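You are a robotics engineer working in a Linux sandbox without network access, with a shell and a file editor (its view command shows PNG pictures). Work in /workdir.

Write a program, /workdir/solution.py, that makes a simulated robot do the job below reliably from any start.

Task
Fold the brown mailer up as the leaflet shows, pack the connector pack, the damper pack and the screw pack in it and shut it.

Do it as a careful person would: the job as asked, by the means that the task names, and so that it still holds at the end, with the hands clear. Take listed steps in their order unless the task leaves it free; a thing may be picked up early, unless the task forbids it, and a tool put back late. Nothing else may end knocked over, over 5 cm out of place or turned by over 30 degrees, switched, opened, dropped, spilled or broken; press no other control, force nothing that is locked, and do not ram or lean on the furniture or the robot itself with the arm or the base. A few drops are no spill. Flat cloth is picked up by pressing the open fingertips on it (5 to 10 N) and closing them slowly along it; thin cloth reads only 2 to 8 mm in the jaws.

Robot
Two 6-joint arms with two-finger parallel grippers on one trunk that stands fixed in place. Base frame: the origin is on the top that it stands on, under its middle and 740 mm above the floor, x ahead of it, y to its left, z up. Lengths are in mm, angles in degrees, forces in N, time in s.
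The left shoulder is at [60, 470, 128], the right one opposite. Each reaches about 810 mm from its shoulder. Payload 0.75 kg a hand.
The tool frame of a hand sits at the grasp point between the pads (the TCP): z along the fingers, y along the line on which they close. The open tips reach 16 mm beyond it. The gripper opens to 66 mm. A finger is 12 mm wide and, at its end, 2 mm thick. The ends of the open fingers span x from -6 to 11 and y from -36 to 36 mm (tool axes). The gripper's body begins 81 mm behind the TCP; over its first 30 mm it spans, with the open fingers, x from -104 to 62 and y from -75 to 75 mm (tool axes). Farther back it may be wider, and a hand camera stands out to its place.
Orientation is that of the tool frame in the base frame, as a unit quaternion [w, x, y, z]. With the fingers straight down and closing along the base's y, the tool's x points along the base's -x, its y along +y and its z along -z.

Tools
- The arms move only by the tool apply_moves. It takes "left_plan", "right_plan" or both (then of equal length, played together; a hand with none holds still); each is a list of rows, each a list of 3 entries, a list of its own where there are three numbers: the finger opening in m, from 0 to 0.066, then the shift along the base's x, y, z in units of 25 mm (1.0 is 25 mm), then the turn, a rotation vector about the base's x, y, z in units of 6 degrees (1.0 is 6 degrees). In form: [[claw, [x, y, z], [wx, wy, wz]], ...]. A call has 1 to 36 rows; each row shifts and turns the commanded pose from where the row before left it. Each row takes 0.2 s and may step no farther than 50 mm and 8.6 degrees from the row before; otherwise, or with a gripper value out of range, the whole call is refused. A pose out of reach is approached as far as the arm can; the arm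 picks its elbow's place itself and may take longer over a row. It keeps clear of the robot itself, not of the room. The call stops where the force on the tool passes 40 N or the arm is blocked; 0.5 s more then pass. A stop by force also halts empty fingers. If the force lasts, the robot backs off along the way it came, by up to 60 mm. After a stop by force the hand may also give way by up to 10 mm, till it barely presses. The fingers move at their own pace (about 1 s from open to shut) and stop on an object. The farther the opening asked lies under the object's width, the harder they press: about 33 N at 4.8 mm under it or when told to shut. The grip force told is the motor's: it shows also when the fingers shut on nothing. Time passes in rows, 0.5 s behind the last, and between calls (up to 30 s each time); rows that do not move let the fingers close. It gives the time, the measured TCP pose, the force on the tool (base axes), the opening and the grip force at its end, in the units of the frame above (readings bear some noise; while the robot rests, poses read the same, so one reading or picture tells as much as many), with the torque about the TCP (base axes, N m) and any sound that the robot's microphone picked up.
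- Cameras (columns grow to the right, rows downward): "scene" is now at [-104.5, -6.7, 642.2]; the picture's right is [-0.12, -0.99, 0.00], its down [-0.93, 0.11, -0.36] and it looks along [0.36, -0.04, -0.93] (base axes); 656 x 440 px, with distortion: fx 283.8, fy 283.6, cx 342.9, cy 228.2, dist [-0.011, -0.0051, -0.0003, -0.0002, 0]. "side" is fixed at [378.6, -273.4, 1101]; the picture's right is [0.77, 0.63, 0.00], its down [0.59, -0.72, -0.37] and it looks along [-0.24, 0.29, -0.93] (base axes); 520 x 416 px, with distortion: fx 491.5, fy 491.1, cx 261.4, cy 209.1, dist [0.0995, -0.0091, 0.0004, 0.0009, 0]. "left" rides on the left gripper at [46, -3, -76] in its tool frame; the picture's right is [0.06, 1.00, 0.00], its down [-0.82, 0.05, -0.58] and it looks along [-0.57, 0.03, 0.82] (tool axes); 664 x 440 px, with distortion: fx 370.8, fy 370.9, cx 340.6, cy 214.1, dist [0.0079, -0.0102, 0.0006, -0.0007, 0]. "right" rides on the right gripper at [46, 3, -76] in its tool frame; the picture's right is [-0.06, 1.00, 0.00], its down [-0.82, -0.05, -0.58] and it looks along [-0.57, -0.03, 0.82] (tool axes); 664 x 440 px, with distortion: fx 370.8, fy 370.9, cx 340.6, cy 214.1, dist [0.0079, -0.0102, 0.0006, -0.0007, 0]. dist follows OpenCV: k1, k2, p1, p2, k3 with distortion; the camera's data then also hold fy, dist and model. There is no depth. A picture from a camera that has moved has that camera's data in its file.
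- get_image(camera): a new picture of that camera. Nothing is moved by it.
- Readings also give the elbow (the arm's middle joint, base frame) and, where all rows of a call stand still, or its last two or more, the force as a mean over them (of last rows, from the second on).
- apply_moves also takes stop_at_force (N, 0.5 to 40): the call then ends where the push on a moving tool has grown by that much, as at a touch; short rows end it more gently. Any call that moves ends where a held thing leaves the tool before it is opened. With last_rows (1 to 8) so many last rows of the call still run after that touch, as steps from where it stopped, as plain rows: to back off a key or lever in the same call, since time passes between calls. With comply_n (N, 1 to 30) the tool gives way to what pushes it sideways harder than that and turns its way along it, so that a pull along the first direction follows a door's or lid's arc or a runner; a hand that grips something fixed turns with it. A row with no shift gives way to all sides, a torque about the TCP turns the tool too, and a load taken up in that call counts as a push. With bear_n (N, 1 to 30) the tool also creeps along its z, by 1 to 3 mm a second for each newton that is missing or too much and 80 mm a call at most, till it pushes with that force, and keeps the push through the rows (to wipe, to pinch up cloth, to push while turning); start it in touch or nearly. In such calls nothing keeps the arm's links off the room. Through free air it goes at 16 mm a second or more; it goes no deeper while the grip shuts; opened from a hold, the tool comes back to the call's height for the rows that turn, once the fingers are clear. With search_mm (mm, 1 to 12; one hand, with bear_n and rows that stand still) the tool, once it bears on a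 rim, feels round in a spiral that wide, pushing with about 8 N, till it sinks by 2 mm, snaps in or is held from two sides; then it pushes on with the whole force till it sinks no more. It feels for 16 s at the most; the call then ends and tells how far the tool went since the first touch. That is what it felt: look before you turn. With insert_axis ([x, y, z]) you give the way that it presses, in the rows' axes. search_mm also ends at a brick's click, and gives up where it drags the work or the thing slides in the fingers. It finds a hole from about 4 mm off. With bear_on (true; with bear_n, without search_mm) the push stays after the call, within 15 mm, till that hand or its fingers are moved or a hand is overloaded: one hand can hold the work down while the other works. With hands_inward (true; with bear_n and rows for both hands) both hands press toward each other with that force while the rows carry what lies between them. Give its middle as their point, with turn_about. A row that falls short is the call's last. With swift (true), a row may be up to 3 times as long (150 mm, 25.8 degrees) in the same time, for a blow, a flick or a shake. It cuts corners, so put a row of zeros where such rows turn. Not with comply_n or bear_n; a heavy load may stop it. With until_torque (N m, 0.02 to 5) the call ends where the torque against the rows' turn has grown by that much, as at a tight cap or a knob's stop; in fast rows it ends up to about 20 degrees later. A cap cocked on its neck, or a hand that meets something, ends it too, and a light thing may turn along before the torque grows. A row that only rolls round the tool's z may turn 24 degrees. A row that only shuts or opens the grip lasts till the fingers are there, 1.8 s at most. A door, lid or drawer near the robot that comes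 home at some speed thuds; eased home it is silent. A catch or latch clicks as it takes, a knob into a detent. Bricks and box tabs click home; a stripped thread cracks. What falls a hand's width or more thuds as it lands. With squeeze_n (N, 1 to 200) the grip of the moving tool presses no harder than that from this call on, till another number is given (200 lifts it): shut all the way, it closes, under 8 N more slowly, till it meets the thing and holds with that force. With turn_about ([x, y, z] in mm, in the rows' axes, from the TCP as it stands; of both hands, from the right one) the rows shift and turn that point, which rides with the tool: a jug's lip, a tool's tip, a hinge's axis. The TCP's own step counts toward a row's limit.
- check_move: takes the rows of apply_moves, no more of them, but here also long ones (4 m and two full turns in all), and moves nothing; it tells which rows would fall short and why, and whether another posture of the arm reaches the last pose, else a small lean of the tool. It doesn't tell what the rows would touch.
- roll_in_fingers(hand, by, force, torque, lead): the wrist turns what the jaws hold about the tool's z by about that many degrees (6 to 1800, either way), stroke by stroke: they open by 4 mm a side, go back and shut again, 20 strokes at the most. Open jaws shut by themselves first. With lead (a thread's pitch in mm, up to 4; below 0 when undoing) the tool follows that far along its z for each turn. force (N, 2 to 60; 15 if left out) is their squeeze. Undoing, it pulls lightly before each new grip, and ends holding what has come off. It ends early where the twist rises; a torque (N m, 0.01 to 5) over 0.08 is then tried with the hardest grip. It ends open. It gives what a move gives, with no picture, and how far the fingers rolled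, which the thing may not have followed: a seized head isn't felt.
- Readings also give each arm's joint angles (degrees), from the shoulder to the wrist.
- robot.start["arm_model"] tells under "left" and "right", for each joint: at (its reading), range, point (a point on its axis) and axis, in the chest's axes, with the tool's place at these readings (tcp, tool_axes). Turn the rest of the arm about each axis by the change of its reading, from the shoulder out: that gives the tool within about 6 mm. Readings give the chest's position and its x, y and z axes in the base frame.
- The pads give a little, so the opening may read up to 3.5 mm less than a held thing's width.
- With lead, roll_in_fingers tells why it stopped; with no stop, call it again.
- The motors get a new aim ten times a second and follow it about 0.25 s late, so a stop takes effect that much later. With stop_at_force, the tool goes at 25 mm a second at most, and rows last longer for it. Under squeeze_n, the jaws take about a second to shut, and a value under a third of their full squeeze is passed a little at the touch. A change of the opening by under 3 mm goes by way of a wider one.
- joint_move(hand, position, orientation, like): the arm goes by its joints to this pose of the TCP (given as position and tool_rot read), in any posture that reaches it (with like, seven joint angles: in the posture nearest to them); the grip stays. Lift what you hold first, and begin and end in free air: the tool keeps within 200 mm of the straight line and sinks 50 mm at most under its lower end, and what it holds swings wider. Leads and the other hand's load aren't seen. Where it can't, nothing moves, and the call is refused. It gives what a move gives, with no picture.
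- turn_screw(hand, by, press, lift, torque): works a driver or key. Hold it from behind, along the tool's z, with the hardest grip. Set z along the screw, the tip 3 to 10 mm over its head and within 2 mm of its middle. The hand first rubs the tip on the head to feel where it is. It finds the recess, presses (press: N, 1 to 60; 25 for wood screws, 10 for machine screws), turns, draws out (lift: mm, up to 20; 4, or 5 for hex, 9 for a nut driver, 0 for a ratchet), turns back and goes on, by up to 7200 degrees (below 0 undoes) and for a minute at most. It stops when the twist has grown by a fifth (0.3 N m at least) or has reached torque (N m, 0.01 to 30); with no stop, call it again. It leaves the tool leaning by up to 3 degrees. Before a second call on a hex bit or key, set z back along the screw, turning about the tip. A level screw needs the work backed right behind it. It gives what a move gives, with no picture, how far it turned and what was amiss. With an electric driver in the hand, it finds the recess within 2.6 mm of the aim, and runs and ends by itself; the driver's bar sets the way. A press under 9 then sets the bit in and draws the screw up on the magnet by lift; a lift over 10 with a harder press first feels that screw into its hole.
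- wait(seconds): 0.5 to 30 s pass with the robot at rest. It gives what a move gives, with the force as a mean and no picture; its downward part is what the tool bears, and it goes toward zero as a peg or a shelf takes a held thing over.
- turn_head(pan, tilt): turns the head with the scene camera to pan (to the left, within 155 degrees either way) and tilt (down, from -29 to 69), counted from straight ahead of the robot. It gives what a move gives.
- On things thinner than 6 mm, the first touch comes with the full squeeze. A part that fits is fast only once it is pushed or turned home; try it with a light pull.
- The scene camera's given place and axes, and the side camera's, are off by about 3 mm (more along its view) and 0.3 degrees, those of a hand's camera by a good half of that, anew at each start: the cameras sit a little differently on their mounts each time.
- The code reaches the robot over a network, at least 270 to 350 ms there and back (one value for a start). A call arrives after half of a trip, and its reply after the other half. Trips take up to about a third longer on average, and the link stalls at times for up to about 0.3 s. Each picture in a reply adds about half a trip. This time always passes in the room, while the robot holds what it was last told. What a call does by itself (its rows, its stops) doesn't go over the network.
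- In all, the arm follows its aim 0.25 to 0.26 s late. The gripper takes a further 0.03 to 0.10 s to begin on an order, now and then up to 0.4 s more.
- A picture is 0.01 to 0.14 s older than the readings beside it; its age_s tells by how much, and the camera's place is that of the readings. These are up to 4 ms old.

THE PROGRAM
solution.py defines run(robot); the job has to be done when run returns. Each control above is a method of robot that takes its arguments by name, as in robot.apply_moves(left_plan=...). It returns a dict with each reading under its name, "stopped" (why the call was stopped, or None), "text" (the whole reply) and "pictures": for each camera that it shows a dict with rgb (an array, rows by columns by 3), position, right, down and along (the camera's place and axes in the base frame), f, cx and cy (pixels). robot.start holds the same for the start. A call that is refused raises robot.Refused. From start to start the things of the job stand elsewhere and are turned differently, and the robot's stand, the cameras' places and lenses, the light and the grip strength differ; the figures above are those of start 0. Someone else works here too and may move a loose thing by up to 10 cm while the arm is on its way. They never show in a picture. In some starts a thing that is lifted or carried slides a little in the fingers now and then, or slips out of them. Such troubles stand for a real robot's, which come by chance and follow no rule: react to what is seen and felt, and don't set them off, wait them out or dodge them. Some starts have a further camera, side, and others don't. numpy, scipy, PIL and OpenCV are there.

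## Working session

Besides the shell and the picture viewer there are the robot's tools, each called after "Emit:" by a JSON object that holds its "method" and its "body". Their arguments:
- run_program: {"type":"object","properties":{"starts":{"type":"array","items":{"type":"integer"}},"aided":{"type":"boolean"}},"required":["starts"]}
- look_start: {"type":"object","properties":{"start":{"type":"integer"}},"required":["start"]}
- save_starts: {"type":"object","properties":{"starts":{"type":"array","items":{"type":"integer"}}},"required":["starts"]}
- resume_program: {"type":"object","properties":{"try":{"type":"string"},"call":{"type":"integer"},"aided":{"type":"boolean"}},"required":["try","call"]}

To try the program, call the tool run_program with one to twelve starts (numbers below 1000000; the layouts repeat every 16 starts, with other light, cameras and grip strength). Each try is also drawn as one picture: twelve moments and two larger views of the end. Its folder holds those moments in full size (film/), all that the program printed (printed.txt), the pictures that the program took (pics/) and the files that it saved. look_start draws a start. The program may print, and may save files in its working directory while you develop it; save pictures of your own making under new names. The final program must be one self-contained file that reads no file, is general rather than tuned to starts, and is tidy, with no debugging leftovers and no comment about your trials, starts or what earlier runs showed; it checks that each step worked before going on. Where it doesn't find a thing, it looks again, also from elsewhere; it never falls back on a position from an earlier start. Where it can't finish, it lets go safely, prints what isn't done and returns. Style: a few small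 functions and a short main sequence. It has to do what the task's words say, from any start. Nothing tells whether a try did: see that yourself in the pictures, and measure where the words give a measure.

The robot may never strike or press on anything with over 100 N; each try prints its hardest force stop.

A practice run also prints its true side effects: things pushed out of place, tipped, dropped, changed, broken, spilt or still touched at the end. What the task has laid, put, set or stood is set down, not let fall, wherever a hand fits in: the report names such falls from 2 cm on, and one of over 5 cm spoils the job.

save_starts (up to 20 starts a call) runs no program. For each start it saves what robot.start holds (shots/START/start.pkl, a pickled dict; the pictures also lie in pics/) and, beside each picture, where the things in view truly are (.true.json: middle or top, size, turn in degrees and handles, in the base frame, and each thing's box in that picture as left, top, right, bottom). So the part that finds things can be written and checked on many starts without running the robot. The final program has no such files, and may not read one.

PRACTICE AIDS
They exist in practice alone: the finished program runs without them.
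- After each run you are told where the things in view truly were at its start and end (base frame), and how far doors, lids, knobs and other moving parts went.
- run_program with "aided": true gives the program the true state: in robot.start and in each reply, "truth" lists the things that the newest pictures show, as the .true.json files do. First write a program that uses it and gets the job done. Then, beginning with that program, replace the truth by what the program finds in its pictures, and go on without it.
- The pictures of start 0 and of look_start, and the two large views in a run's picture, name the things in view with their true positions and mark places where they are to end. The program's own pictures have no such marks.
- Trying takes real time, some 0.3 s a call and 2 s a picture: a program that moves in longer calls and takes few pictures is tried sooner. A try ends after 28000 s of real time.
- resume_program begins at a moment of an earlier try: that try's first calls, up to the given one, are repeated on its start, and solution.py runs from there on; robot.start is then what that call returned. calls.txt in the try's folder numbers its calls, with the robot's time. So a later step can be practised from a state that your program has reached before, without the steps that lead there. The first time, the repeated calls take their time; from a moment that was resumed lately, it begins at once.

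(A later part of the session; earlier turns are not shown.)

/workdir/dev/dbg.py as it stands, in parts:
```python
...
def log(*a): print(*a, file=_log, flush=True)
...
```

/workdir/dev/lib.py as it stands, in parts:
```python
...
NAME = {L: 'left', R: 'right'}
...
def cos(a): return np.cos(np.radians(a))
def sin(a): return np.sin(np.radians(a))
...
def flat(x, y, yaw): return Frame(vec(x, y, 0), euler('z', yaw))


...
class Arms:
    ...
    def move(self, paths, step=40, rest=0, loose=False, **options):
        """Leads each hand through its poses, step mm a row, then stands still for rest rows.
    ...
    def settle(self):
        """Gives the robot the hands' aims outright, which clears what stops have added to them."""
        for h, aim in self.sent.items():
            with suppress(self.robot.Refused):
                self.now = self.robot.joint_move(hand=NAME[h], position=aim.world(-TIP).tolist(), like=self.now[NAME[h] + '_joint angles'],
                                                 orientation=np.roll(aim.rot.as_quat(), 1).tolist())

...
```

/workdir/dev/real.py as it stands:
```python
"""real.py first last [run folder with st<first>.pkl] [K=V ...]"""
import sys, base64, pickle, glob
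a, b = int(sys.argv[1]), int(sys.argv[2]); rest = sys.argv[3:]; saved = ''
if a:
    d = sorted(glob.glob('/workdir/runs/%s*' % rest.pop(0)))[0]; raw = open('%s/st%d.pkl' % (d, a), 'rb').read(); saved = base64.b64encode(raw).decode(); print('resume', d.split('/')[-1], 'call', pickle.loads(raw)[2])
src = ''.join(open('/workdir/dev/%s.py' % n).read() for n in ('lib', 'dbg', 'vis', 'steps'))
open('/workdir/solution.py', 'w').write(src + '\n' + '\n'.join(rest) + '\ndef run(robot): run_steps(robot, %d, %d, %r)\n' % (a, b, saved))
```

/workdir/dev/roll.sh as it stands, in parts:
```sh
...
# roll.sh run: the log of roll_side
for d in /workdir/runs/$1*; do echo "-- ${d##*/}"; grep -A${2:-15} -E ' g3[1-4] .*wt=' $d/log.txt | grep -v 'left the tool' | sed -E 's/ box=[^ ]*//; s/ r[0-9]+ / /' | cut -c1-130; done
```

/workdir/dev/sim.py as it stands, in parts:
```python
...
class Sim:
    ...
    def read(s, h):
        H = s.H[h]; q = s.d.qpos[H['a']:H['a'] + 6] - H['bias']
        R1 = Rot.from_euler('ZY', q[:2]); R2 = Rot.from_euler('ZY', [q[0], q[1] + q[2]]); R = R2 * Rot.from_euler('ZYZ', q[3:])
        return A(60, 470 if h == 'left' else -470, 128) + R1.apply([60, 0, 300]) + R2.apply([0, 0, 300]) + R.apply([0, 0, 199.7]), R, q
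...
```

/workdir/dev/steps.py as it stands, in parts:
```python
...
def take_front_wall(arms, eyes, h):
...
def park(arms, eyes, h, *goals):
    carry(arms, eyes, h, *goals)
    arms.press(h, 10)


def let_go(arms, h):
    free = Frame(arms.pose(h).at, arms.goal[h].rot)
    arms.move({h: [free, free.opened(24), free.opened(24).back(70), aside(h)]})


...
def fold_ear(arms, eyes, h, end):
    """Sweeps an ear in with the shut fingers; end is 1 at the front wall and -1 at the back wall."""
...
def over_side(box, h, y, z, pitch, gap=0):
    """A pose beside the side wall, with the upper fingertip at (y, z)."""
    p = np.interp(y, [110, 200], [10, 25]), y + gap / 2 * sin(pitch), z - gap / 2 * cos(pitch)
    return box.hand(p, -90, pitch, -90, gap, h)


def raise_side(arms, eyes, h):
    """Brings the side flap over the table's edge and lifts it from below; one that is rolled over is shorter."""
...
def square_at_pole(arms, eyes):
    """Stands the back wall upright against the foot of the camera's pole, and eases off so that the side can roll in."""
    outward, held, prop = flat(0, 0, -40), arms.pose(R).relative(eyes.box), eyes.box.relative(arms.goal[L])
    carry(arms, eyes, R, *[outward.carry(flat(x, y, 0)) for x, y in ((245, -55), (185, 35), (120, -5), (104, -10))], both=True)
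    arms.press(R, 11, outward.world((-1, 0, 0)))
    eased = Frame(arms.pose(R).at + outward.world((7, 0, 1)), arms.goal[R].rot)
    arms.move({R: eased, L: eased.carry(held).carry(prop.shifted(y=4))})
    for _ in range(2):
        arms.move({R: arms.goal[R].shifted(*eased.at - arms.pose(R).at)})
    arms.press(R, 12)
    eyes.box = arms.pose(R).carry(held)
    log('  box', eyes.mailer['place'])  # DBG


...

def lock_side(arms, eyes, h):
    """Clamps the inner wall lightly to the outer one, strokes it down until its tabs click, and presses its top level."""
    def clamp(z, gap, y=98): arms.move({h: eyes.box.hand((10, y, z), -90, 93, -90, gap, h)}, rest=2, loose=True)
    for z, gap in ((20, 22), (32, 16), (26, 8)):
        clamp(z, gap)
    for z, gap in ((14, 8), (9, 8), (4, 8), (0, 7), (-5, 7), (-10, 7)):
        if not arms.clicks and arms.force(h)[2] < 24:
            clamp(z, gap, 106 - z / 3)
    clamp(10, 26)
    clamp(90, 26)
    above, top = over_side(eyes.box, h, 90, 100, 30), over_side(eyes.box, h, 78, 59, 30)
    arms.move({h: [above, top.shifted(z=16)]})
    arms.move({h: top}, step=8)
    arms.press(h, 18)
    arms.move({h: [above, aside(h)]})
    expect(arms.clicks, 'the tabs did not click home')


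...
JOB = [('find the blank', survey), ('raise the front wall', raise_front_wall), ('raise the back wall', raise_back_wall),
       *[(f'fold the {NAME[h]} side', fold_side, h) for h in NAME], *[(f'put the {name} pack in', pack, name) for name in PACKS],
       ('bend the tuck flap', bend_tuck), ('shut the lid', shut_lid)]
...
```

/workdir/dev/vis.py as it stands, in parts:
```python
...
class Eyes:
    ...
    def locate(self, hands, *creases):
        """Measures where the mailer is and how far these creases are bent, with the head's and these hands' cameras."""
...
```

View /workdir/runs/054_start47/film.png

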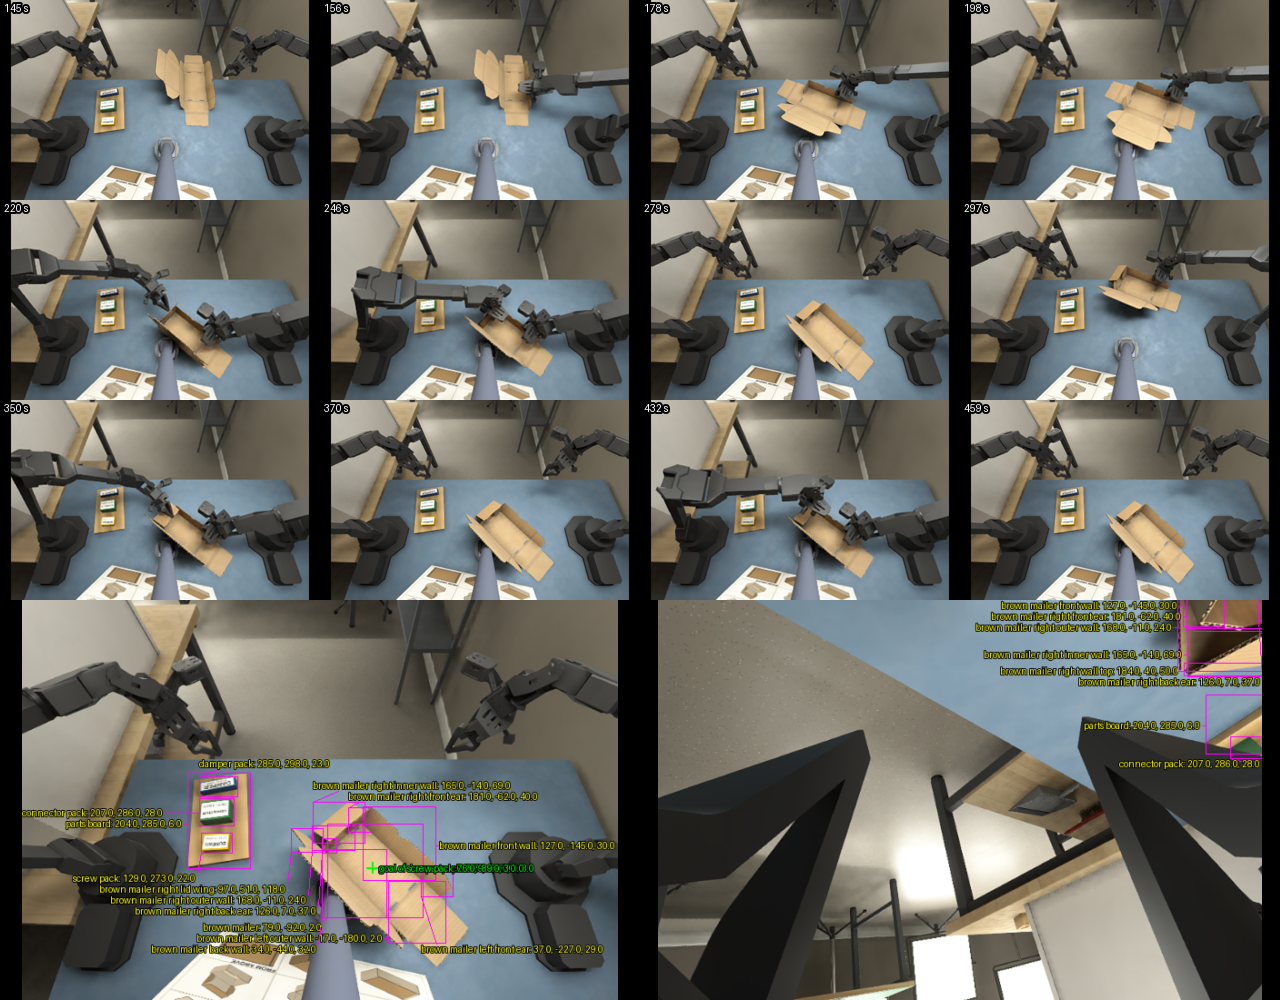

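```bash
cd /workdir/dev; cat > extra.py <<'E'
def partA(arms, eyes, h):
    eyes.locate(NAME, 'front', 'back', ('outer', h), ('inner', h))
    take_front_wall(arms, eyes, -h)
    fold_ear(arms, eyes, h, 1)
    fold_ear(arms, eyes, h, -1)
    raise_side(arms, eyes, h)
    if h == L:
        square_at_pole(arms, eyes)
def roll_side(arms, eyes, h):
    def roll(a, r):
        pitch = np.interp(a, [0, 90, 140], [35, 52, 90])
        y = 98.2 - 6.8 * sin(min(a, 90)) - (r - 3) * sin(a) + 2 * cos(a)
        z = 64.7 + 6.8 * cos(min(a, 90)) + r * cos(a) + 2 * sin(a)
        log('  a', a, r, 'tip %.0f %.0f' % (y, z))
        return over_side(eyes.box, h, y, z, pitch, 58 if a < 90 else (103 - y) / sin(pitch))
    for p in WAY:
        arms.move({h: roll(*p)}, step=8, loose=True)
    eyes.mailer['inner', h] = 100
def partB(arms, eyes, h):
    try:
        roll_side(arms, eyes, h)
        lock_side(arms, eyes, h)
    except Trouble as e:
        raise RuntimeError(e)
def partC(arms, eyes, h):
    eyes.mailer.update({(name, h): 90 for name in ('front ear', 'back ear', 'outer', 'top', 'inner')}, back=86)
    park(arms, eyes, -h, flat(240, -20, 10) if h == L else flat(210, -20, 35))
    let_go(arms, -h)
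    arms.settle()
    arms.clicks = 0
JOB[3:5] = [(f.__name__, f, h) for h in NAME for f in (partA, partB, partC)]
E
python real.py 3 4 051_start47 "SNAP=None" "$(cat extra.py)" "WAY=((5,18),(20,16),(45,12),(70,10),(88,10),(90,35),(110,42),(130,50),(150,57),(160,57))"; grep -n "spares" -r /workdir/runs/054_start47/*.txt | head -3; ls /workdir/runs/054_start47/film
```

```text
resume 051_start47 call 83
00_145s.png
01_156s.png
02_178s.png
03_198s.png
04_220s.png
05_246s.png
06_279s.png
07_297s.png
08_350s.png
09_370s.png
10_432s.png
11_459s.png
```

Emit:
{"method": "resume_program", "body": {"try": "051_start47", "call": 83, "aided": true}}

```text
start 47: the program ran to its end; ended at 274 s after 72 calls; force stops 0; side effects: spares box front is still touched; picture: runs/055_start47/film.png
truly, at the start (base frame, mm): brown mailer middle [198.0, -43.0, 2.0], turned 118.0 degrees; connector pack middle [207.0, 286.0, 28.0], turned 98.0 degrees; brown mailer inside top [195.0, -45.0, 3.0], turned 118.0 degrees; damper pack middle [285.0, 298.0, 23.0], turned 103.0 degrees; screw pack middle [129.0, 273.0, 22.0], turned 93.0 degrees; parts board middle [204.0, 285.0, 6.0], turned 99.0 degrees; brown mailer left inner wall middle [291.0, -220.0, 2.0], turned to 0.0 degrees (shut 90.0, open 0.0); brown mailer left wall top middle [275.0, -189.0, 2.0], turned to 0.0 degrees (shut 90.0, open 0.0); brown mailer left outer wall middle [259.0, -158.0, 2.0], turned to -0.0 degrees (shut 90.0, open 0.0); brown mailer left back ear middle [176.0, -192.0, 2.0], turned to 0.0 degrees (shut 90.0, open 0.0); brown mailer left front ear middle [334.0, -109.0, 2.0], turned to -0.0 degrees (shut 90.0, open 0.0); brown mailer left lid wing middle [90.0, -225.0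, 2.0], turned to 0.0 degrees (shut 90.0, open 0.0); brown mailer right front ear middle [221.0, 105.0, 2.0], turned to -0.0 degrees (shut 90.0, open 0.0)
truly, at the end (base frame, mm): brown mailer middle [86.0, -78.0, 2.0], turned 49.0 degrees; connector pack middle [207.0, 286.0, 28.0], turned 98.0 degrees; brown mailer inside top [83.0, -76.0, 3.0], turned 49.0 degrees; damper pack middle [285.0, 298.0, 23.0], turned 103.0 degrees; screw pack middle [129.0, 273.0, 22.0], turned 93.0 degrees; brown mailer front wall middle [131.0, -118.0, 33.0], turned to 87.4 degrees (shut 90.0, open 0.0); brown mailer left front ear middle [52.0, -209.0, 32.0], turned to -0.9 degrees (shut 90.0, open 0.0); brown mailer left outer wall middle [0.0, -176.0, 2.0], turned to 0.8 degrees (shut 90.0, open 0.0); brown mailer left wall top middle [-23.0, -202.0, 2.0], turned to -0.0 degrees (shut 90.0, open 0.0); brown mailer back wall middle [39.0, -37.0, 33.0], turned to 83.9 degrees (shut 90.0, open 0.0); brown mailer left back ear middle [-41.0, -129.0, 32.0], turned to 0.5 degrees (shut 90.0, open 0.0); brown mailer left inner wall middle [-45.0, -228.0, 3.0], turned to -0.0 degrees (shut 90.0, open 0.0); brown mailer right front ear middle [174.0, -29.0, 33.0], turned to 89.5 degrees (shut 90.0, open 0.0); brown mailer right inner wall middle [146.0, -10.0, 34.0], turned to 95.1 degrees (shut 90.0, open 0.0); brown mailer left lid wing middle [-47.0, -108.0, 120.0], turned to 0.7 degrees (shut 90.0, open 0.0); brown mailer right wall top middle [149.0, -7.0, 65.0], turned to 84.2 degrees (shut 90.0, open 0.0)
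truly, parts that move: brown mailer left inner wall turns from 90 (shut) to 0 (open) degrees: 0 at the start, 0 to 0 on the way, -0 at the end; brown mailer left wall top turns from 90 (shut) to 0 (open) degrees: 0 at the start, 0 to 0 on the way, -0 at the end; brown mailer left outer wall turns from 90 (shut) to 0 (open) degrees: -0 at the start, -0 to 1.3 on the way, 0.8 at the end; brown mailer left back ear turns from 90 (shut) to 0 (open) degrees: 0 at the start, 0 to 0.6 on the way, 0.5 at the end; brown mailer left front ear turns from 90 (shut) to 0 (open) degrees: -0 at the start, -1 to -0 on the way, -0.9 at the end; brown mailer left lid wing turns from 90 (shut) to 0 (open) degrees: 0 at the start, 0 to 0.8 on the way, 0.7 at the end; brown mailer right front ear turns from 90 (shut) to 0 (open) degrees: -0 at the start, -0.9 to 166.5 on the way, 89.5 at the end; brown mailer front wall turns from 90 (shut) to 0 (open) degrees: 66.8 at the start, 66.8 to 90 on the way, 87.4 at the end
```

```bash
cd /workdir/dev; sed -n '/^== 4/,$p' ../runs/055_start47/log.txt | sed -E 's/ box=[^ ]*//; s/ r[0-9]+ / /' | cut -c1-130 | awk '/^  a/{printf "%s: ", $0; next}1'
```

```text
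== 4 partB call 125 Lbe=89 Lfe=89 Liw=4 Low=89 Lwt=4 bw=82 fw=88 lid=-8
  a 5 18 tip 98 90: 230 l(13 117 68) e(2 1 2) F(1 1 2) g58 | 
  a 20 16 tip 93 87: 231 l(13 116 62) e(2 4 -2) F(-2 2 0) g58 | Lwt=8
  a 45 12 tip 88 79: 232 l(15 114 60) e(4 5 2) F(-3 4 3) g58 | Liw=10 Lwt=17
  a 70 10 tip 86 72: 233 l(16 112 58) e(5 4 5) F(-2 3 5) g58 | Lwt=34
  a 88 10 tip 84 67: 234 l(16 110 57) e(5 2 7) F(-2 2 5) g58 | Lwt=48
  a 90 35 tip 59 67: 236 l(20 91 55) e(9 10 5) F(-1 5 4) g56 | Liw=15 Lwt=66
  a 110 42 tip 54 52: 237 l(17 82 47) e(6 3 5) F(-2 2 3) g54 | Liw=32 Lwt=73
  a 130 50 tip 54 34: 239 l(13 79 35) e(2 0 5) F(-3 3 2) g50 | Liw=44 Lwt=81
  a 150 57 tip 63 16: 240 l(12 82 20) e(2 -1 4) F(-4 2 2) g40 | Liw=59 Lwt=88 bw=84 tabL(56.5 12.5)
  a 160 57 tip 71 12: 242 l(13 85 13) e(1 -1 1) F(2 -2 1) g32 | Liw=68 Lwt=90 tabL(66.9 6.8)
   !! stopped in row 3 (left hand): the held thing left the tool; the commanded pose is now the measured one
243 l(10 90 18) e(-2 -7 -2) F(1 -3 1) g25 | Liw=82 Lwt=82 tabL(74.6 5.4)
   !! stopped in row 1 (left hand): the held thing left the tool; the commanded pose is now the measured one
244 l(10 91 18) e(-2 -6 -2) F(-2 2 0) g21 | Liw=84 tabL(77.2 4.5)
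246 l(9 93 17) e(-4 -4 -3) F(2 -6 -2) g22 | Liw=87 tabL(78.3 4.5)
   !! stopped in row 3 (left hand): the held thing left the tool; the commanded pose is now the measured one
248 l(9 93 22) e(-4 -2 -10) F(1 -2 0) g19 | Liw=96 Lwt=74 tabL(80.7 4.9)
249 l(9 93 23) e(-4 -2 -9) F(2 -3 -6) g17 | tabL(82.4 4.4)
250 l(8 97 20) e(-2 1 -6) F(1 -1 0) g9 | Liw=110 Lwt=70 tabL(91.9 4.0)
252 l(9 97 15) e(-1 -3 1) F(2 -2 6) g9 | Liw=108 Lwt=73 tabL(91.9 3.7)
253 l(9 97 12) e(-1 -5 3) F(1 -3 6) g9 |  tabL(91.9 3.6)
255 l(9 97 9) e(-1 -6 5) F(2 -4 7) g9 | Liw=105 Lwt=75 tabL(91.9 3.5)
256 l(9 97 8) e(-1 -8 8) F(-1 -3 12) g9 |  tabL(91.8 3.3)
258 l(9 97 5) e(0 -10 10) F(2 -3 11) g9 | Liw=103 Lwt=78 tabL(91.9 3.2)
259 l(9 97 2) e(0 -11 12) F(0 -2 17) g9 |  tabL(91.9 3.0)
261 l(11 97 14) e(1 0 4) F(-3 3 0) g26 |  tabL(90.7 3.2)
262 l(9 96 86) e(-1 -1 -4) F(1 -1 -1) g26 | 
266 l(9 76 75) e(-1 -1 0) F(1 0 1) g0 | 
   !! heard: click, click
267 l(10 74 65) e(0 -2 6) F(-5 5 9) g0 | Lbe=91 Liw=100 Lwt=80 tabL(90.6 2.9)
268 l(10 74 65) e(0 -2 10) F(-5 6 12) g0 | 
269 l(10 74 65) e(0 -2 12) F(-8 7 15) g0 | Lfe=91 Liw=98 tabL(90.7 2.7)
270 l(10 74 65) e(0 -3 14) F(-7 8 17) g0 | Liw=96 Lwt=83 tabL(90.7 2.4)
273 l(-61 396 168) e(-1 0 -2) F(3 1 0) g66 |  tabL(90.7 2.3)
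== end call 155 Lbe=91 Lfe=90 Liw=95 Low=90 Lwt=84 bw=84 fw=87 lid=-9
```

```bash
cd /workdir/dev; grep -n -B5 -A3 'the hardest at 43' ../runs/053_start47/log.txt | head -12 | cut -c1-330; python - <<'E'
import pickle,numpy as np
exec(open('lib.py').read())
np.set_printoptions(precision=1, suppress=True)
for a in (5, 20, 45, 70, 90, 110, 130, 150, 160):
    r=np.interp(a, [20, 70, 110, 150], [18, 14, 14, 57])
    print(a, round(98.2 - 6.8 * sin(min(a, 90)) - (r - 3) * sin(a) + 2 * cos(a)), round(64.7 + 6.8 * cos(min(a, 90)) + r * cos(a) + 2 * sin(a)))
E
```

```text
87-327 l(63 57 34) e(1 -2 6) r1 F(1 2 7) g2 | box=334,-59,2/25/0
88-328 l(63 57 34) e(1 -2 8) r1 F(-1 3 8) g2 | 
89-  see 11 [336.3 -59.3  24.8] err [ 2.3 -0.3 -0.2] bw 84(84) lid -10(-9) q 0.87 0.74
90-333 r(26 -205 -5) e(-1 -1 -3) r1 F(4 -2 -3) g0 | Riw=2 Row=4 Rwt=2
91-337 r(13 -96 104) e(1 -4 -2) r1 F(3 -1 -2) g0 | Rbe=89 Rfe=89 Riw=6 Row=89 Rwt=6
92:   !! stops so far: 1, the hardest at 43 N | stopped in row 21 (right hand): the force on the tool passed its limit at 43 N (the readings are from after the stop); the commanded pose is now the measured one
93-342 r(21 -115 64) e(15 -28 53) r5 F(-2 -2 6) g40 | Rbe=94 Rfe=103 Riw=0 Row=91 Rwt=81 box=337,-59,3/27/1
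94-RETRY stopped in row 21 (right hand): the force on the tool passed its limit at 43 N (the readings are from after the stop); the commanded pose is now the measured one
95:   !! stops so far: 1, the hardest at 43 N
96-344 l(64 56 34) e(1 0 0) r1 F(1 0 1) g20 | Rbe=89 Rfe=89 Row=88 Rwt=73 box=337,-59,3/27/2
97:   !! stops so far: 1, the hardest at 43 N
98-345 l(65 82 81) e(0 2 -6) r1 F(1 -4 0) g20 | Rwt=71
5 98 90
20 93 89
45 86 82
70 82 74
90 80 67
110 80 62
130 65 43
150 63 16
160 71 12
```

```bash
cd /workdir/dev; python real.py 4 7 055_start47 "SNAP=None" "$(cat extra.py)" "WAY=((5,18),(45,12),(70,10),(120,14),(55,35),(90,35),(110,42),(130,50),(150,57),(160,57))"
```

```text
resume 055_start47 call 125
```

Emit:
{"method": "resume_program", "body": {"try": "055_start47", "call": 125, "aided": true}}

```text
start 47: the program ran to its end; ended at 385 s after 93 calls; force stops 0; side effects: spares box front is still touched; picture: runs/056_start47/film.png
truly, at the start (base frame, mm): brown mailer middle [198.0, -43.0, 2.0], turned 118.0 degrees; connector pack middle [207.0, 286.0, 28.0], turned 98.0 degrees; brown mailer inside top [195.0, -45.0, 3.0], turned 118.0 degrees; damper pack middle [285.0, 298.0, 23.0], turned 103.0 degrees; screw pack middle [129.0, 273.0, 22.0], turned 93.0 degrees; parts board middle [204.0, 285.0, 6.0], turned 99.0 degrees; brown mailer left inner wall middle [291.0, -220.0, 2.0], turned to 0.0 degrees (shut 90.0, open 0.0); brown mailer left wall top middle [275.0, -189.0, 2.0], turned to 0.0 degrees (shut 90.0, open 0.0); brown mailer left outer wall middle [259.0, -158.0, 2.0], turned to -0.0 degrees (shut 90.0, open 0.0); brown mailer left back ear middle [176.0, -192.0, 2.0], turned to 0.0 degrees (shut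 90.0, open 0.0); brown mailer left front ear middle [334.0, -109.0, 2.0], turned to -0.0 degrees (shut 90.0, open 0.0); brown mailer left lid wing middle [90.0, -225.0, 2.0], turned to 0.0 degrees (shut 90.0, open 0.0); brown mailer right front ear middle [221.0, 105.0, 2.0], turned to -0.0 degrees (shut 90.0, open 0.0)
truly, at the end (base frame, mm): brown mailer middle [335.0, -60.0, 2.0], turned 116.0 degrees; connector pack middle [207.0, 286.0, 28.0], turned 98.0 degrees; brown mailer inside top [331.0, -62.0, 3.0], turned 116.0 degrees; damper pack middle [285.0, 298.0, 23.0], turned 103.0 degrees; screw pack middle [129.0, 273.0, 22.0], turned 93.0 degrees; brown mailer right front ear middle [325.0, 40.0, 33.0], turned to 89.5 degrees (shut 90.0, open 0.0); brown mailer front wall middle [389.0, -34.0, 33.0], turned to 87.5 degrees (shut 90.0, open 0.0); brown mailer right inner wall middle [295.0, 22.0, 34.0], turned to 95.5 degrees (shut 90.0, open 0.0); brown mailer right wall top middle [294.0, 26.0, 65.0], turned to 83.8 degrees (shut 90.0, open 0.0); brown mailer right outer wall middle [292.0, 29.0, 33.0], turned to 89.6 degrees (shut 90.0, open 0.0); brown mailer left lid wing middle [309.0, -195.0, 120.0], turned to -0.4 degrees (shut 90.0, open 0.0); brown mailer right back ear middle [262.0, 10.0, 34.0], turned to 89.5 degrees (shut 90.0, open 0.0); brown mailer back wall middle [279.0, -87.0, 33.0], turned to 84.5 degrees (shut 90.0, open 0.0); brown mailer left front ear middle [407.0, -131.0, 33.0], turned to 89.5 degrees (shut 90.0, open 0.0); brown mailer left inner wall middle [374.0, -143.0, 34.0], turned to 89.1 degrees (shut 90.0, open 0.0); brown mailer left wall top middle [376.0, -146.0, 65.0], turned to 90.2 degrees (shut 90.0, open 0.0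)
truly, parts that move: brown mailer left inner wall turns from 90 (shut) to 0 (open) degrees: 0 at the start, 0 to 108.3 on the way, 89.1 at the end; brown mailer left wall top turns from 90 (shut) to 0 (open) degrees: 0 at the start, 0 to 92 on the way, 90.2 at the end; brown mailer left outer wall turns from 90 (shut) to 0 (open) degrees: -0 at the start, -0 to 91 on the way, 90.4 at the end; brown mailer left back ear turns from 90 (shut) to 0 (open) degrees: 0 at the start, 0 to 159 on the way, 90.1 at the end; brown mailer left front ear turns from 90 (shut) to 0 (open) degrees: -0 at the start, -1 to 161.3 on the way, 89.5 at the end; brown mailer left lid wing turns from 90 (shut) to 0 (open) degrees: 0 at the start, -0.4 to 0.8 on the way, -0.4 at the end; brown mailer right front ear turns from 90 (shut) to 0 (open) degrees: -0 at the start, -0.9 to 166.5 on the way, 89.5 at the end; brown mailer front wall turns from 90 (shut) to 0 (open) degrees: 66.8 at the start, 66.8 to 90 on the way, 87.5 at the end
```

```bash
cd /workdir/dev; cat > pb.sh <<'E'
for d in /workdir/runs/$1*; do echo "-- ${d##*/}"; awk '/^== /{p=/partB/} p' $d/log.txt | grep -v 'left the tool' | sed -E 's/ box=[^ ]*//; s/ r[0-9]+ / /' | cut -c1-130 | awk '/^  a/{printf "%s: ", $0; next}1'; done
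E
bash pb.sh 056
```

```text
-- 056_start47
== 4 partB call 125 Lbe=89 Lfe=89 Liw=4 Low=89 Lwt=4 bw=82 fw=88 lid=-8
  a 5 18 tip 98 90: 230 l(12 118 68) e(1 2 2) F(1 1 1) g58 | 
  a 45 12 tip 88 79: 231 l(15 115 60) e(4 6 2) F(-3 4 3) g58 | Liw=9 Lwt=15
  a 70 10 tip 86 72: 232 l(15 111 59) e(4 3 6) F(-2 2 3) g58 | Lwt=34
  a 120 14 tip 81 59: 234 l(16 96 66) e(5 3 10) F(-4 5 8) g23 | Liw=15 Lwt=66
  a 55 35 tip 68 90: 236 l(13 92 66) e(2 3 -4) F(3 0 -1) g58 | Liw=5 Lwt=50
  a 90 35 tip 59 67: 238 l(15 84 52) e(4 2 3) F(-4 3 2) g56 | Liw=15 Lwt=71
  a 110 42 tip 54 52: 239 l(16 81 47) e(5 2 5) F(-3 2 3) g54 | Liw=24 Lwt=79
  a 130 50 tip 54 34: 241 l(13 78 35) e(2 0 4) F(-1 1 2) g49 | Liw=37 Lwt=88 bw=84
  a 150 57 tip 63 16: 242 l(12 82 20) e(1 -1 4) F(-3 2 2) g41 | Liw=55 Lwt=91 tabL(55.7 12.7)
  a 160 57 tip 71 12: 244 l(12 87 14) e(1 0 2) F(3 -2 2) g32 | Liw=66 tabL(67.5 6.3)
245 l(10 91 19) e(-3 -6 -1) F(1 -4 -4) g23 | Liw=80 Lwt=86 tabL(75.9 4.5)
247 l(9 93 25) e(-4 -3 -7) F(0 -3 -4) g16 | Liw=98 Lwt=74 tabL(82.7 4.4)
249 l(8 97 24) e(-1 1 -2) F(3 -2 2) g9 | Liw=110 Lwt=70 tabL(91.8 4.0)
250 l(9 96 18) e(0 -3 4) F(2 -2 8) g9 | Liw=106 Lwt=75 tabL(91.9 3.5)
252 l(9 96 14) e(0 -4 5) F(1 -4 7) g9 | Liw=104 tabL(91.9 3.4)
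253 l(10 97 11) e(1 -6 7) F(1 -3 7) g9 | Lwt=77 tabL(91.8 3.3)
255 l(9 97 10) e(0 -7 10) F(1 -3 12) g9 | Liw=102 tabL(91.9 3.1)
256 l(10 97 8) e(1 -9 13) F(0 -4 12) g9 | Liw=100 Lwt=80 tabL(91.8 2.9)
   !! heard: click, click
258 l(10 96 3) e(1 -11 13) F(2 -4 12) g9 |  tabL(91.9 2.9)
259 l(11 97 16) e(2 1 6) F(-2 2 0) g26 |  tabL(90.6 3.0)
261 l(10 97 87) e(1 2 -3) F(1 0 -2) g26 | 
264 l(9 77 77) e(-1 1 2) F(-1 0 0) g0 | 
266 l(9 75 65) e(-1 -1 6) F(-4 4 8) g0 | Lbe=91 tabL(90.7 2.9)
267 l(9 75 65) e(-1 -1 10) F(-8 7 14) g0 |  tabL(90.6 2.8)
268 l(9 75 65) e(0 -1 12) F(-9 8 17) g0 | Lfe=91 Liw=96 Lwt=83 tabL(90.7 2.5)
271 l(-58 397 170) e(3 2 0) F(3 1 1) g66 |  tabL(90.7 2.4)
== 7 partB call 195 Lbe=90 Lfe=90 Liw=96 Low=90 Lwt=84 Rbe=89 Rfe=89 Riw=6 Row=89 Rwt=7 bw=84 fw=88 lid=-9
  a 5 18 tip 98 90: 351 r(15 -118 67) e(0 -1 1) F(1 -1 2) g58 | Riw=4 Rwt=4
  a 45 12 tip 88 79: 352 r(17 -118 59) e(2 -8 1) F(-1 -4 1) g58 | Rwt=9
  a 70 10 tip 86 72: 353 r(19 -121 56) e(4 -12 3) F(-2 -5 3) g58 | 
  a 120 14 tip 81 59: 355 r(20 -112 67) e(6 -19 10) F(-6 -8 11) g22 | Rbe=92 Rfe=93 Riw=1 Row=91 Rwt=7
  a 55 35 tip 68 90: 356 r(23 -115 65) e(6 -25 -5) F(0 -9 -1) g57 | Rbe=97 Rfe=108 Riw=5 Rwt=13
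  a 90 35 tip 59 67: 358 r(19 -103 53) e(7 -18 3) F(0 -4 4) g55 | Rfe=106 Riw=7 Rwt=70
  a 110 42 tip 54 52: 360 r(14 -84 45) e(3 -2 3) F(1 0 1) g54 | Rbe=90 Rfe=90 Riw=18 Rwt=88
  a 130 50 tip 54 34: 362 r(12 -80 35) e(1 2 5) F(-3 -2 2) g50 | Riw=35 Rwt=91
  a 150 57 tip 63 16: 363 r(12 -84 20) e(0 2 4) F(-4 0 2) g41 | Riw=56 tabR(57.9 11.1)
  a 160 57 tip 71 12: 364 r(12 -85 15) e(0 4 3) F(1 2 3) g32 | Riw=64 tabR(66.1 6.8)
366 r(10 -89 17) e(-4 9 -3) F(0 3 0) g23 | Riw=76 Row=89 Rwt=88 tabR(74.8 4.5)
367 r(10 -93 23) e(-4 3 -9) F(1 1 0) g19 | Riw=103 Rwt=71 tabR(85.2 4.3)
368 r(10 -93 24) e(-5 3 -8) F(2 1 -4) g17 | Riw=96 Rwt=75 tabR(81.9 4.4)
370 r(9 -96 22) e(-1 -1 -4) F(1 1 1) g9 | Riw=108 Rwt=72 tabR(91.9 3.8)
   !! heard: click, click
371 r(10 -97 17) e(0 3 3) F(0 1 8) g9 | Riw=101 Rwt=80 tabR(91.8 2.9)
373 r(8 -97 7) e(-2 -2 -3) F(-4 -1 0) g26 | tabR(90.8 3.0)
375 r(7 -95 85) e(-2 0 -5) F(0 -1 -2) g26 | 
378 r(10 -75 74) e(0 1 -1) F(0 -1 0) g0 | 
379 r(11 -74 64) e(1 2 5) F(-2 -2 8) g0 |  tabR(90.7 2.9)
380 r(11 -74 64) e(1 2 9) F(-4 -3 13) g0 | Riw=96 Rwt=83 tabR(90.7 2.4)
381 r(11 -73 63) e(1 2 10) F(-6 -2 16) g0 | Riw=90 Rwt=90 tabR(91.0 1.6)
382 r(11 -73 63) e(1 2 12) F(-7 -4 16) g0 |  tabR(91.2 1.6)
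385 r(-118 -165 167) e(1 0 -3) F(2 -1 1) g66 |  tabR(90.6 1.6)
```

```bash
cd /workdir/dev; python - <<'E'
s=open('steps.py').read()
old=s[s.index("def roll_side"):s.index("def lock_side")]
new='''def roll_side(arms, eyes, h):
    """Rolls the inner wall over the ears, between the open fingers; pushing low at first bends both creases of the top."""
    way = ((104, 90, 35, 58), (80, 87, 40, 58), (68, 76, 48, 58), (59, 66, 52, 56), (54, 52, 67, 53), (54, 34, 82, 49),
           (63, 16, 90, 40), (71, 12, 90, 32))
    arms.move({h: [over_side(eyes.box, h, *p) for p in way]}, step=8, loose=True)
    eyes.mailer['inner', h] = 100


'''
s=s.replace(old,new)
open('steps.py','w').write(s)
e=open('extra.py').read()
e=e[:e.index('def roll_side')]+e[e.index('def partB'):]
open('extra.py','w').write(e)
E
python real.py 4 7 055_start47 "SNAP=None" "$(cat extra.py)"
```

```text
resume 055_start47 call 125
```

Emit:
{"method": "resume_program", "body": {"try": "055_start47", "call": 125, "aided": true}}

```text
start 47: the program ran to its end; ended at 263 s after 20 calls; force stops 0; side effects: spares box front is still touched; spares box back is still touched; picture: runs/057_start47/film.png
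truly, at the start (base frame, mm): brown mailer middle [198.0, -43.0, 2.0], turned 118.0 degrees; connector pack middle [207.0, 286.0, 28.0], turned 98.0 degrees; brown mailer inside top [195.0, -45.0, 3.0], turned 118.0 degrees; damper pack middle [285.0, 298.0, 23.0], turned 103.0 degrees; screw pack middle [129.0, 273.0, 22.0], turned 93.0 degrees; parts board middle [204.0, 285.0, 6.0], turned 99.0 degrees; brown mailer left inner wall middle [291.0, -220.0, 2.0], turned to 0.0 degrees (shut 90.0, open 0.0); brown mailer left wall top middle [275.0, -189.0, 2.0], turned to 0.0 degrees (shut 90.0, open 0.0); brown mailer left outer wall middle [259.0, -158.0, 2.0], turned to -0.0 degrees (shut 90.0, open 0.0); brown mailer left back ear middle [176.0, -192.0, 2.0], turned to 0.0 degrees (shut 90.0, open 0.0); brown mailer left front ear middle [334.0, -109.0, 2.0], turned to -0.0 degrees (shut 90.0, open 0.0); brown mailer left lid wing middle [90.0, -225.0, 2.0], turned to 0.0 degrees (shut 90.0, open 0.0); brown mailer right front ear middle [221.0, 105.0, 2.0], turned to -0.0 degrees (shut 90.0, open 0.0)
truly, at the end (base frame, mm): brown mailer middle [86.0, -78.0, 2.0], turned 49.0 degrees; connector pack middle [207.0, 286.0, 28.0], turned 98.0 degrees; brown mailer inside top [83.0, -76.0, 3.0], turned 49.0 degrees; damper pack middle [285.0, 298.0, 23.0], turned 103.0 degrees; screw pack middle [129.0, 273.0, 22.0], turned 93.0 degrees; brown mailer front wall middle [132.0, -118.0, 33.0], turned to 88.0 degrees (shut 90.0, open 0.0); brown mailer left front ear middle [53.0, -210.0, 32.0], turned to -0.9 degrees (shut 90.0, open 0.0); brown mailer left outer wall middle [1.0, -177.0, 2.0], turned to 0.3 degrees (shut 90.0, open 0.0); brown mailer left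 wall top middle [-21.0, -204.0, 2.0], turned to -0.0 degrees (shut 90.0, open 0.0); brown mailer back wall middle [38.0, -37.0, 33.0], turned to 82.0 degrees (shut 90.0, open 0.0); brown mailer left back ear middle [-41.0, -130.0, 32.0], turned to 0.5 degrees (shut 90.0, open 0.0); brown mailer left inner wall middle [-44.0, -230.0, 2.0], turned to -0.0 degrees (shut 90.0, open 0.0); brown mailer right front ear middle [175.0, -27.0, 33.0], turned to 85.5 degrees (shut 90.0, open 0.0); brown mailer left lid wing middle [-50.0, -107.0, 120.0], turned to 0.7 degrees (shut 90.0, open 0.0); brown mailer lid middle [22.0, -23.0, 119.0], turned to -9.1 degrees (shut 90.0, open 0.0); brown mailer right inner wall middle [160.0, 8.0, 70.0], turned to 68.7 degrees (shut 90.0, open 0.0)
truly, parts that move: brown mailer left inner wall turns from 90 (shut) to 0 (open) degrees: 0 at the start, 0 to 0 on the way, -0 at the end; brown mailer left wall top turns from 90 (shut) to 0 (open) degrees: 0 at the start, 0 to 0 on the way, -0 at the end; brown mailer left outer wall turns from 90 (shut) to 0 (open) degrees: -0 at the start, -0 to 0.3 on the way, 0.3 at the end; brown mailer left back ear turns from 90 (shut) to 0 (open) degrees: 0 at the start, 0 to 0.5 on the way, 0.5 at the end; brown mailer left front ear turns from 90 (shut) to 0 (open) degrees: -0 at the start, -0.9 to -0 on the way, -0.9 at the end; brown mailer left lid wing turns from 90 (shut) to 0 (open) degrees: 0 at the start, 0 to 0.7 on the way, 0.7 at the end; brown mailer right front ear turns from 90 (shut) to 0 (open) degrees: -0 at the start, -0 to 90 on the way, 85.5 at the end; brown mailer right inner wall turns from 90 (shut) to 0 (open) degrees: 4.1 at the start, 4.1 to 117.5 on the way, 68.7 at the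 end
```

```bash
cd /workdir/dev; bash pb.sh 057
```

```text
-- 057_start47
== 4 partB call 125 Lbe=89 Lfe=89 Liw=4 Low=89 Lwt=4 bw=82 fw=88 lid=-8
234 l(13 87 17) e(2 -1 5) F(1 -1 2) g32 | Liw=91 Lwt=66 tabL(67.2 9.6)
235 l(12 95 22) e(1 -2 2) F(-2 -1 -2) g22 | Liw=106 tabL(81.8 5.6)
237 l(11 95 28) e(0 -2 -4) F(2 -3 -2) g16 | Liw=110 Lwt=63 tabL(84.7 5.3)
238 l(11 96 29) e(-1 -1 3) F(-4 1 8) g8 | Liw=118 tabL(91.8 4.8)
240 l(11 96 28) e(-1 -5 14) F(-7 4 22) g8 | 
241 l(12 96 27) e(0 -6 18) F(-7 4 22) g8 | 
243 l(13 96 24) e(1 -8 20) F(-5 1 23) g8 |  tabL(91.8 4.7)
244 l(13 96 22) e(2 -9 22) F(-5 0 23) g8 | Liw=116
246 l(14 97 19) e(3 -11 24) F(-5 0 24) g8 | Lwt=65 tabL(91.8 4.6)
247 l(12 97 13) e(1 -1 3) F(-3 1 0) g26 | Liw=113 Lwt=58 tabL(82.6 6.2)
249 l(8 96 87) e(-1 -2 -3) F(0 0 -2) g26 | Lbe=80 Lfe=86 Liw=69 Low=50 Lwt=35
252 l(10 80 78) e(0 3 3) F(0 0 2) g0 | Liw=73 Lwt=37
254 l(10 74 70) e(0 -3 11) F(-2 0 10) g0 | Lbe=88 Liw=80 Low=53
255 l(9 72 69) e(0 -5 13) F(-2 -2 12) g0 | Lbe=92 Low=55
256 l(10 70 68) e(0 -7 15) F(-1 -2 13) g0 | Lbe=96 Liw=82 Low=57
257 l(9 69 68) e(0 -8 17) F(-1 -4 14) g0 | Lbe=98 Lwt=35
258 l(9 68 67) e(0 -9 18) F(-1 -3 16) g0 | Lbe=100
259 l(10 66 66) e(0 -11 19) F(-1 -3 16) g0 | Lbe=103 Low=60 bw=84
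260 l(10 66 66) e(0 -12 20) F(-1 -4 17) g0 | Lbe=105
263 l(-59 396 170) e(1 0 0) F(3 0 -1) g66 | Liw=69 bw=82
Traceback (most recent call last):
  File "solution.py", line 954, in partB
    lock_side(arms, eyes, h)
    ~~~~~~~~~^^^^^^^^^^^^^^^
  File "solution.py", line 737, in lock_side
    expect(arms.clicks, 'the tabs did not click home')
    ~~~~~~^^^^^^^^^^^^^^^^^^^^^^^^^^^^^^^^^^^^^^^^^^^^
  File "solution.py", line 21, in expect
    raise Trouble(problem)
<run_path>.Trouble: the tabs did not click home

During handling of the above exception, another exception occurred:

Traceback (most recent call last):
  File "solution.py", line 243, in run_steps
    if not attempt(JOB[i][1], arms, eyes, *JOB[i][2:]): raise Trouble('gave up')
           ~~~~~~~^^^^^^^^^^^^^^^^^^^^^^^^^^^^^^^^^^^^
  File "solution.py", line 919, in attempt
    step(arms, eyes, *args)
    ~~~~^^^^^^^^^^^^^^^^^^^
  File "solution.py", line 956, in partB
    raise RuntimeError(e)
RuntimeError: the tabs did not click home
```

```bash
cd /workdir/dev; cat > rs.py <<'E'
import re,glob,sys
for d in sorted(glob.glob('/workdir/runs/%s*'%sys.argv[1])):
    S={};out=[];prev={}
    for l in open(d+'/log.txt'):
        prev=dict(S)
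        S.update({k:int(v) for k,v in re.findall(r'(\w+)=(-?\d+)(?: |$)',l.rstrip())})
        m=re.match(r'\d+ ([lr])\(\S+ -?[89]\d \d+\).* g3[1-4] \|.*iw=',l)
        if m:
            c=m[1].upper(); out.append('%s bw %d>%d fw %d>%d wt %d iw %d'%(c,prev['bw'],S['bw'],prev['fw'],S['fw'],S[c+'wt'],S[c+'iw']))
    print(d[-11:],' | '.join(out))
E
python rs.py 051; python rs.py 05[3-7]; grep -B16 -m1 '^== 4' ../runs/055_start47/log.txt | cut -c1-170
```

```text
051_start29 L bw 63>88 fw 89>89 wt 99 iw 59
051_start32 L bw 87>87 fw 88>88 wt 99 iw 56 | R bw 90>90 fw 86>86 wt 99 iw 56
051_start35 L bw 47>88 fw 88>88 wt 99 iw 56 | R bw 90>90 fw 86>86 wt 99 iw 57
051_start36 L bw 88>88 fw 87>87 wt 99 iw 54 | R bw 89>89 fw 86>86 wt 99 iw 56
051_start38 L bw 47>87 fw 88>88 wt 99 iw 55 | R bw 89>89 fw 88>88 wt 99 iw 57
051_start39 L bw 47>91 fw 88>88 wt 99 iw 55 | R bw 91>91 fw 86>86 wt 98 iw 60
051_start41 L bw 50>85 fw 89>89 wt 96 iw 60 | R bw 87>87 fw 89>89 wt 99 iw 59
051_start43 L bw 84>84 fw 88>88 wt 96 iw 60 | R bw 86>86 fw 88>88 wt 99 iw 58
051_start44 L bw 48>84 fw 89>89 wt 92 iw 64 | R bw 84>84 fw 88>88 wt 92 iw 65
051_start45 L bw 85>85 fw 88>88 wt 98 iw 60 | R bw 87>87 fw 88>88 wt 98 iw 60
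051_start46 L bw 84>86 fw 89>89 wt 98 iw 56 | R bw 88>88 fw 88>88 wt 99 iw 58
051_start47 L bw 83>83 fw 89>89 wt 81 iw 76 | L bw 60>85 fw 89>89 wt 62 iw 95 | L bw 60>84 fw 88>88 wt 62 iw 96 | R bw 84>84 fw 88>88 wt 89 iw 68
053_start47 L bw 84>84 fw 89>89 wt 86 iw 71 | R bw 84>84 fw 88>88 wt 98 iw 58
054_start47 L bw 45>83 fw 89>89 wt 71 iw 85 | L bw 60>86 fw 88>88 wt 56 iw 103
055_start47 L bw 84>84 fw 88>88 wt 90 iw 68
056_start47 L bw 84>84 fw 88>88 wt 91 iw 66 | R bw 84>84 fw 88>88 wt 91 iw 64
057_start47 L bw 82>82 fw 88>88 wt 66 iw 91
  see 4 [ 235.9 -115.7  -24.1] err [ 2.9 -0.7 -0.1] bw 42(43) Lbe 60(64) q 0.95 0.76
204 r(61 -56 31) e(0 1 0) r0 F(-1 0 0) g2 | box=233,-116,2/-24/0
206 r(62 -55 31) e(-1 -2 0) r0 F(-1 -3 1) g2 | box=325,-63,2/-24/0
207 r(62 -56 30) e(0 1 3) r0 F(-2 -4 8) g2 | box=328,-61,2/-24/0
  see 5 [331.3 -61.7 -24.2] err [ 3.3 -0.7 -0.2] bw 44(44) lid -10(-10) q 0.94 0.66
212 l(28 203 -6) e(0 1 -4) r1 F(4 1 -4) g0 | Liw=2 Low=4 Lwt=2 box=329,-60,2/-24/0
215 l(17 93 102) e(3 3 -5) r1 F(0 1 -1) g0 | Lbe=91 Lfe=90 Liw=6 Low=90 Lwt=7 box=328,-60,2/-24/0
216 r(62 -56 30) e(1 1 -1) r0 F(0 0 -1) g2 | box=328,-61,2/-24/0
222 l(7 92 103) e(4 6 -3) r1 F(4 0 -1) g0 r(60 -56 31) e(7 5 0) r1 F(6 -1 5) g2 | lid=-8 box=81,-75,2/-41/0
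223 r(59 -56 31) e(8 5 0) r1 F(8 -2 8) g2 | 
224 r(59 -56 31) e(10 5 0) r1 F(10 -3 10) g2 | fw=90
225 r(60 -56 31) e(-1 0 -1) r0 F(-2 1 2) g2 l(10 96 109) e(0 2 2) r0 F(-2 1 1) g0 | Lbe=89 Liw=4 Lwt=5 bw=83 fw=88 box=85,-78,2/-41/0
226 r(61 -54 31) e(0 1 -2) r0 F(-1 1 0) g2 | box=85,-80,2/-41/0
227 r(60 -56 31) e(2 0 -3) r0 F(1 2 -1) g2 | Low=88 bw=81 box=85,-81,2/-40/0
228 r(60 -55 30) e(1 1 2) r0 F(4 -7 18) g2 | box=85,-80,2/-40/0
  box [ 85.9 -80.1 -40.1]
== 4 partB call 125 Lbe=89 Lfe=89 Liw=4 Low=89 Lwt=4 bw=82 fw=88 lid=-8 box=85,-80,2/-40/0
```

```bash
cd /workdir/dev; for n in 32 39 41 43 44 46; do echo "-- $n"; grep -B8 -m1 '^  box' ../runs/051_start$n/log.txt | sed -E 's/ r[0-9]+ / /g; s/ g[0-9]+//g; s/l\([^)]*\) e\([^)]*\) F\([^)]*\)//' | cut -c1-110 | tail -8; done; ls ../runs/057_start47/film
```

```text
-- 32
213 r(58 -60 29) e(8 1 -1) F(7 -4 1) | 
214 r(57 -60 29) e(10 1 -2) F(8 -5 6) | fw=90
215 r(58 -61 29) e(11 1 -1) F(10 -6 7) | box=80,-73,2/-42/0
216 r(58 -62 30) e(2 0 -1) F(-1 2 -1)  | bw=84 fw=88 box=85,-78,2/-41/0
217 r(58 -61 30) e(4 -1 -1) F(1 -1 -2) | box=85,-79,2/-41/0
218 r(59 -61 30) e(5 -1 -1) F(4 -3 0) | box=84,-78,2/-41/0
219 r(59 -60 30) e(3 1 3) F(5 -7 15) | bw=87 box=83,-75,2/-41/0
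  box [ 79.8 -79.1 -40.4]
-- 39
233 r(62 -54 32) e(1 -2 -1) F(-1 2 -1)  | Liw=4 Lwt=5 fw=88 box=78,-84,2/-42/1
   !! stops so far: 1, the hardest at 40 N
234 r(63 -54 33) e(3 -2 0) F(5 -4 -1) | box=78,-82,3/-41/1
   !! stops so far: 1, the hardest at 40 N
235 r(63 -53 31) e(3 -1 0) F(5 -5 3) | box=77,-81,2/-41/1
   !! stops so far: 1, the hardest at 40 N
236 r(64 -52 31) e(2 2 3) F(4 -5 11) | box=77,-79,2/-41/1
  box [ 79.9 -78.6 -40. ]
-- 41
214 r(59 -60 31) e(8 2 -1) F(8 -4 6) | 
215 r(59 -60 31) e(9 2 -1) F(9 -5 10) | fw=92 box=78,-77,2/-41/0
216 r(58 -60 31) e(10 2 -1) F(10 -5 10) | 
217 r(60 -62 31) e(0 -2 -1) F(-2 2 -1)  | Low=88 fw=89 box=82,-81,2/-41/0
218 r(60 -60 32) e(2 -3 -2) F(2 -2 -2) | box=83,-82,2/-41/0
219 r(61 -60 32) e(4 -2 -2) F(4 -3 0) | Low=90 box=83,-81,2/-41/0
220 r(60 -60 31) e(2 -1 2) F(5 -6 15) | box=83,-79,2/-41/0
  box [ 80.2 -78.5 -40.3]
-- 43
207 r(59 -55 30) e(5 3 -1) F(8 -5 6) | 
208 r(57 -56 30) e(7 3 -1) F(9 -5 7) | fw=90 box=78,-78,2/-41/0
209 r(57 -56 30) e(8 3 -1) F(10 -5 8) | box=77,-77,2/-41/0
210 r(58 -56 30) e(-1 -1 -1) F(-2 2 0)  | bw=86 fw=88 box=80,-81,2/-41/0
211 r(59 -56 30) e(-1 -1 -2) F(-1 1 -1) | box=81,-81,2/-41/0
212 r(59 -56 31) e(0 -2 -2) F(0 0 -2) | bw=84 box=81,-82,2/-41/0
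213 r(59 -55 30) e(0 0 2) F(2 -6 14) | Lwt=4 box=81,-81,2/-41/0
  box [ 80.1 -79.9 -40.2]
-- 44
217  r(61 -56 28) e(4 3 -1) F(5 -1 5) | Lbe=90 Liw=4 Low=90 fw=89 box=76,-79,2/-41/0
218 r(61 -56 28) e(6 3 -1) F(8 -3 7) | 
219 r(60 -56 28) e(8 3 -1) F(9 -4 9) | 
220 r(62 -56 28) e(-2 0 -1) F(-2 2 3)  | fw=87 box=79,-81,2/-41/0
222 r(63 -55 28) e(-2 -1 -2) F(-2 1 1) | box=79,-83,2/-41/0
223 r(62 -56 28) e(1 -2 -3) F(0 0 -1) | Low=88 Lwt=4 box=80,-85,2/-40/0
224 r(61 -56 28) e(0 1 2) F(3 -8 21) | Low=90 fw=89 box=81,-83,2/-40/0
  box [ 83.1 -80.9 -39.8]
-- 46
213 r(65 -55 29) e(2 2 -1) F(0 0 -1) | box=282,-61,2/-25/0
218  r(64 -54 29) e(10 6 -2) F(7 0 8) | fw=89 lid=-12 box=79,-75,2/-42/0
219 r(63 -54 29) e(11 6 -2) F(10 -3 10) | 
220 r(65 -55 29) e(1 1 -1) F(-2 1 0)  | Liw=4 bw=84 box=84,-78,2/-41/0
221 r(64 -55 29) e(3 1 -1) F(-1 2 1) | box=84,-80,2/-41/0
222 r(64 -54 29) e(4 0 -2) F(3 -2 -1) | box=83,-81,2/-41/0
224 r(64 -54 29) e(2 2 3) F(5 -7 18) | Lwt=4 box=83,-78,2/-41/0
  box [ 85.7 -82.3 -40.1]
00_227s.png
01_227s.png
02_240s.png
03_240s.png
04_240s.png
05_240s.png
06_254s.png
07_254s.png
08_254s.png
09_254s.png
10_263s.png
11_263s.png
```

```bash
cd /workdir/dev; sed -i 's/outward.world((7, 0, 1))/outward.world((1, 0, 1))/' steps.py; python real.py 3 4 051_start47 "SNAP=None" "$(cat extra.py)"
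```

```text
resume 051_start47 call 83
```

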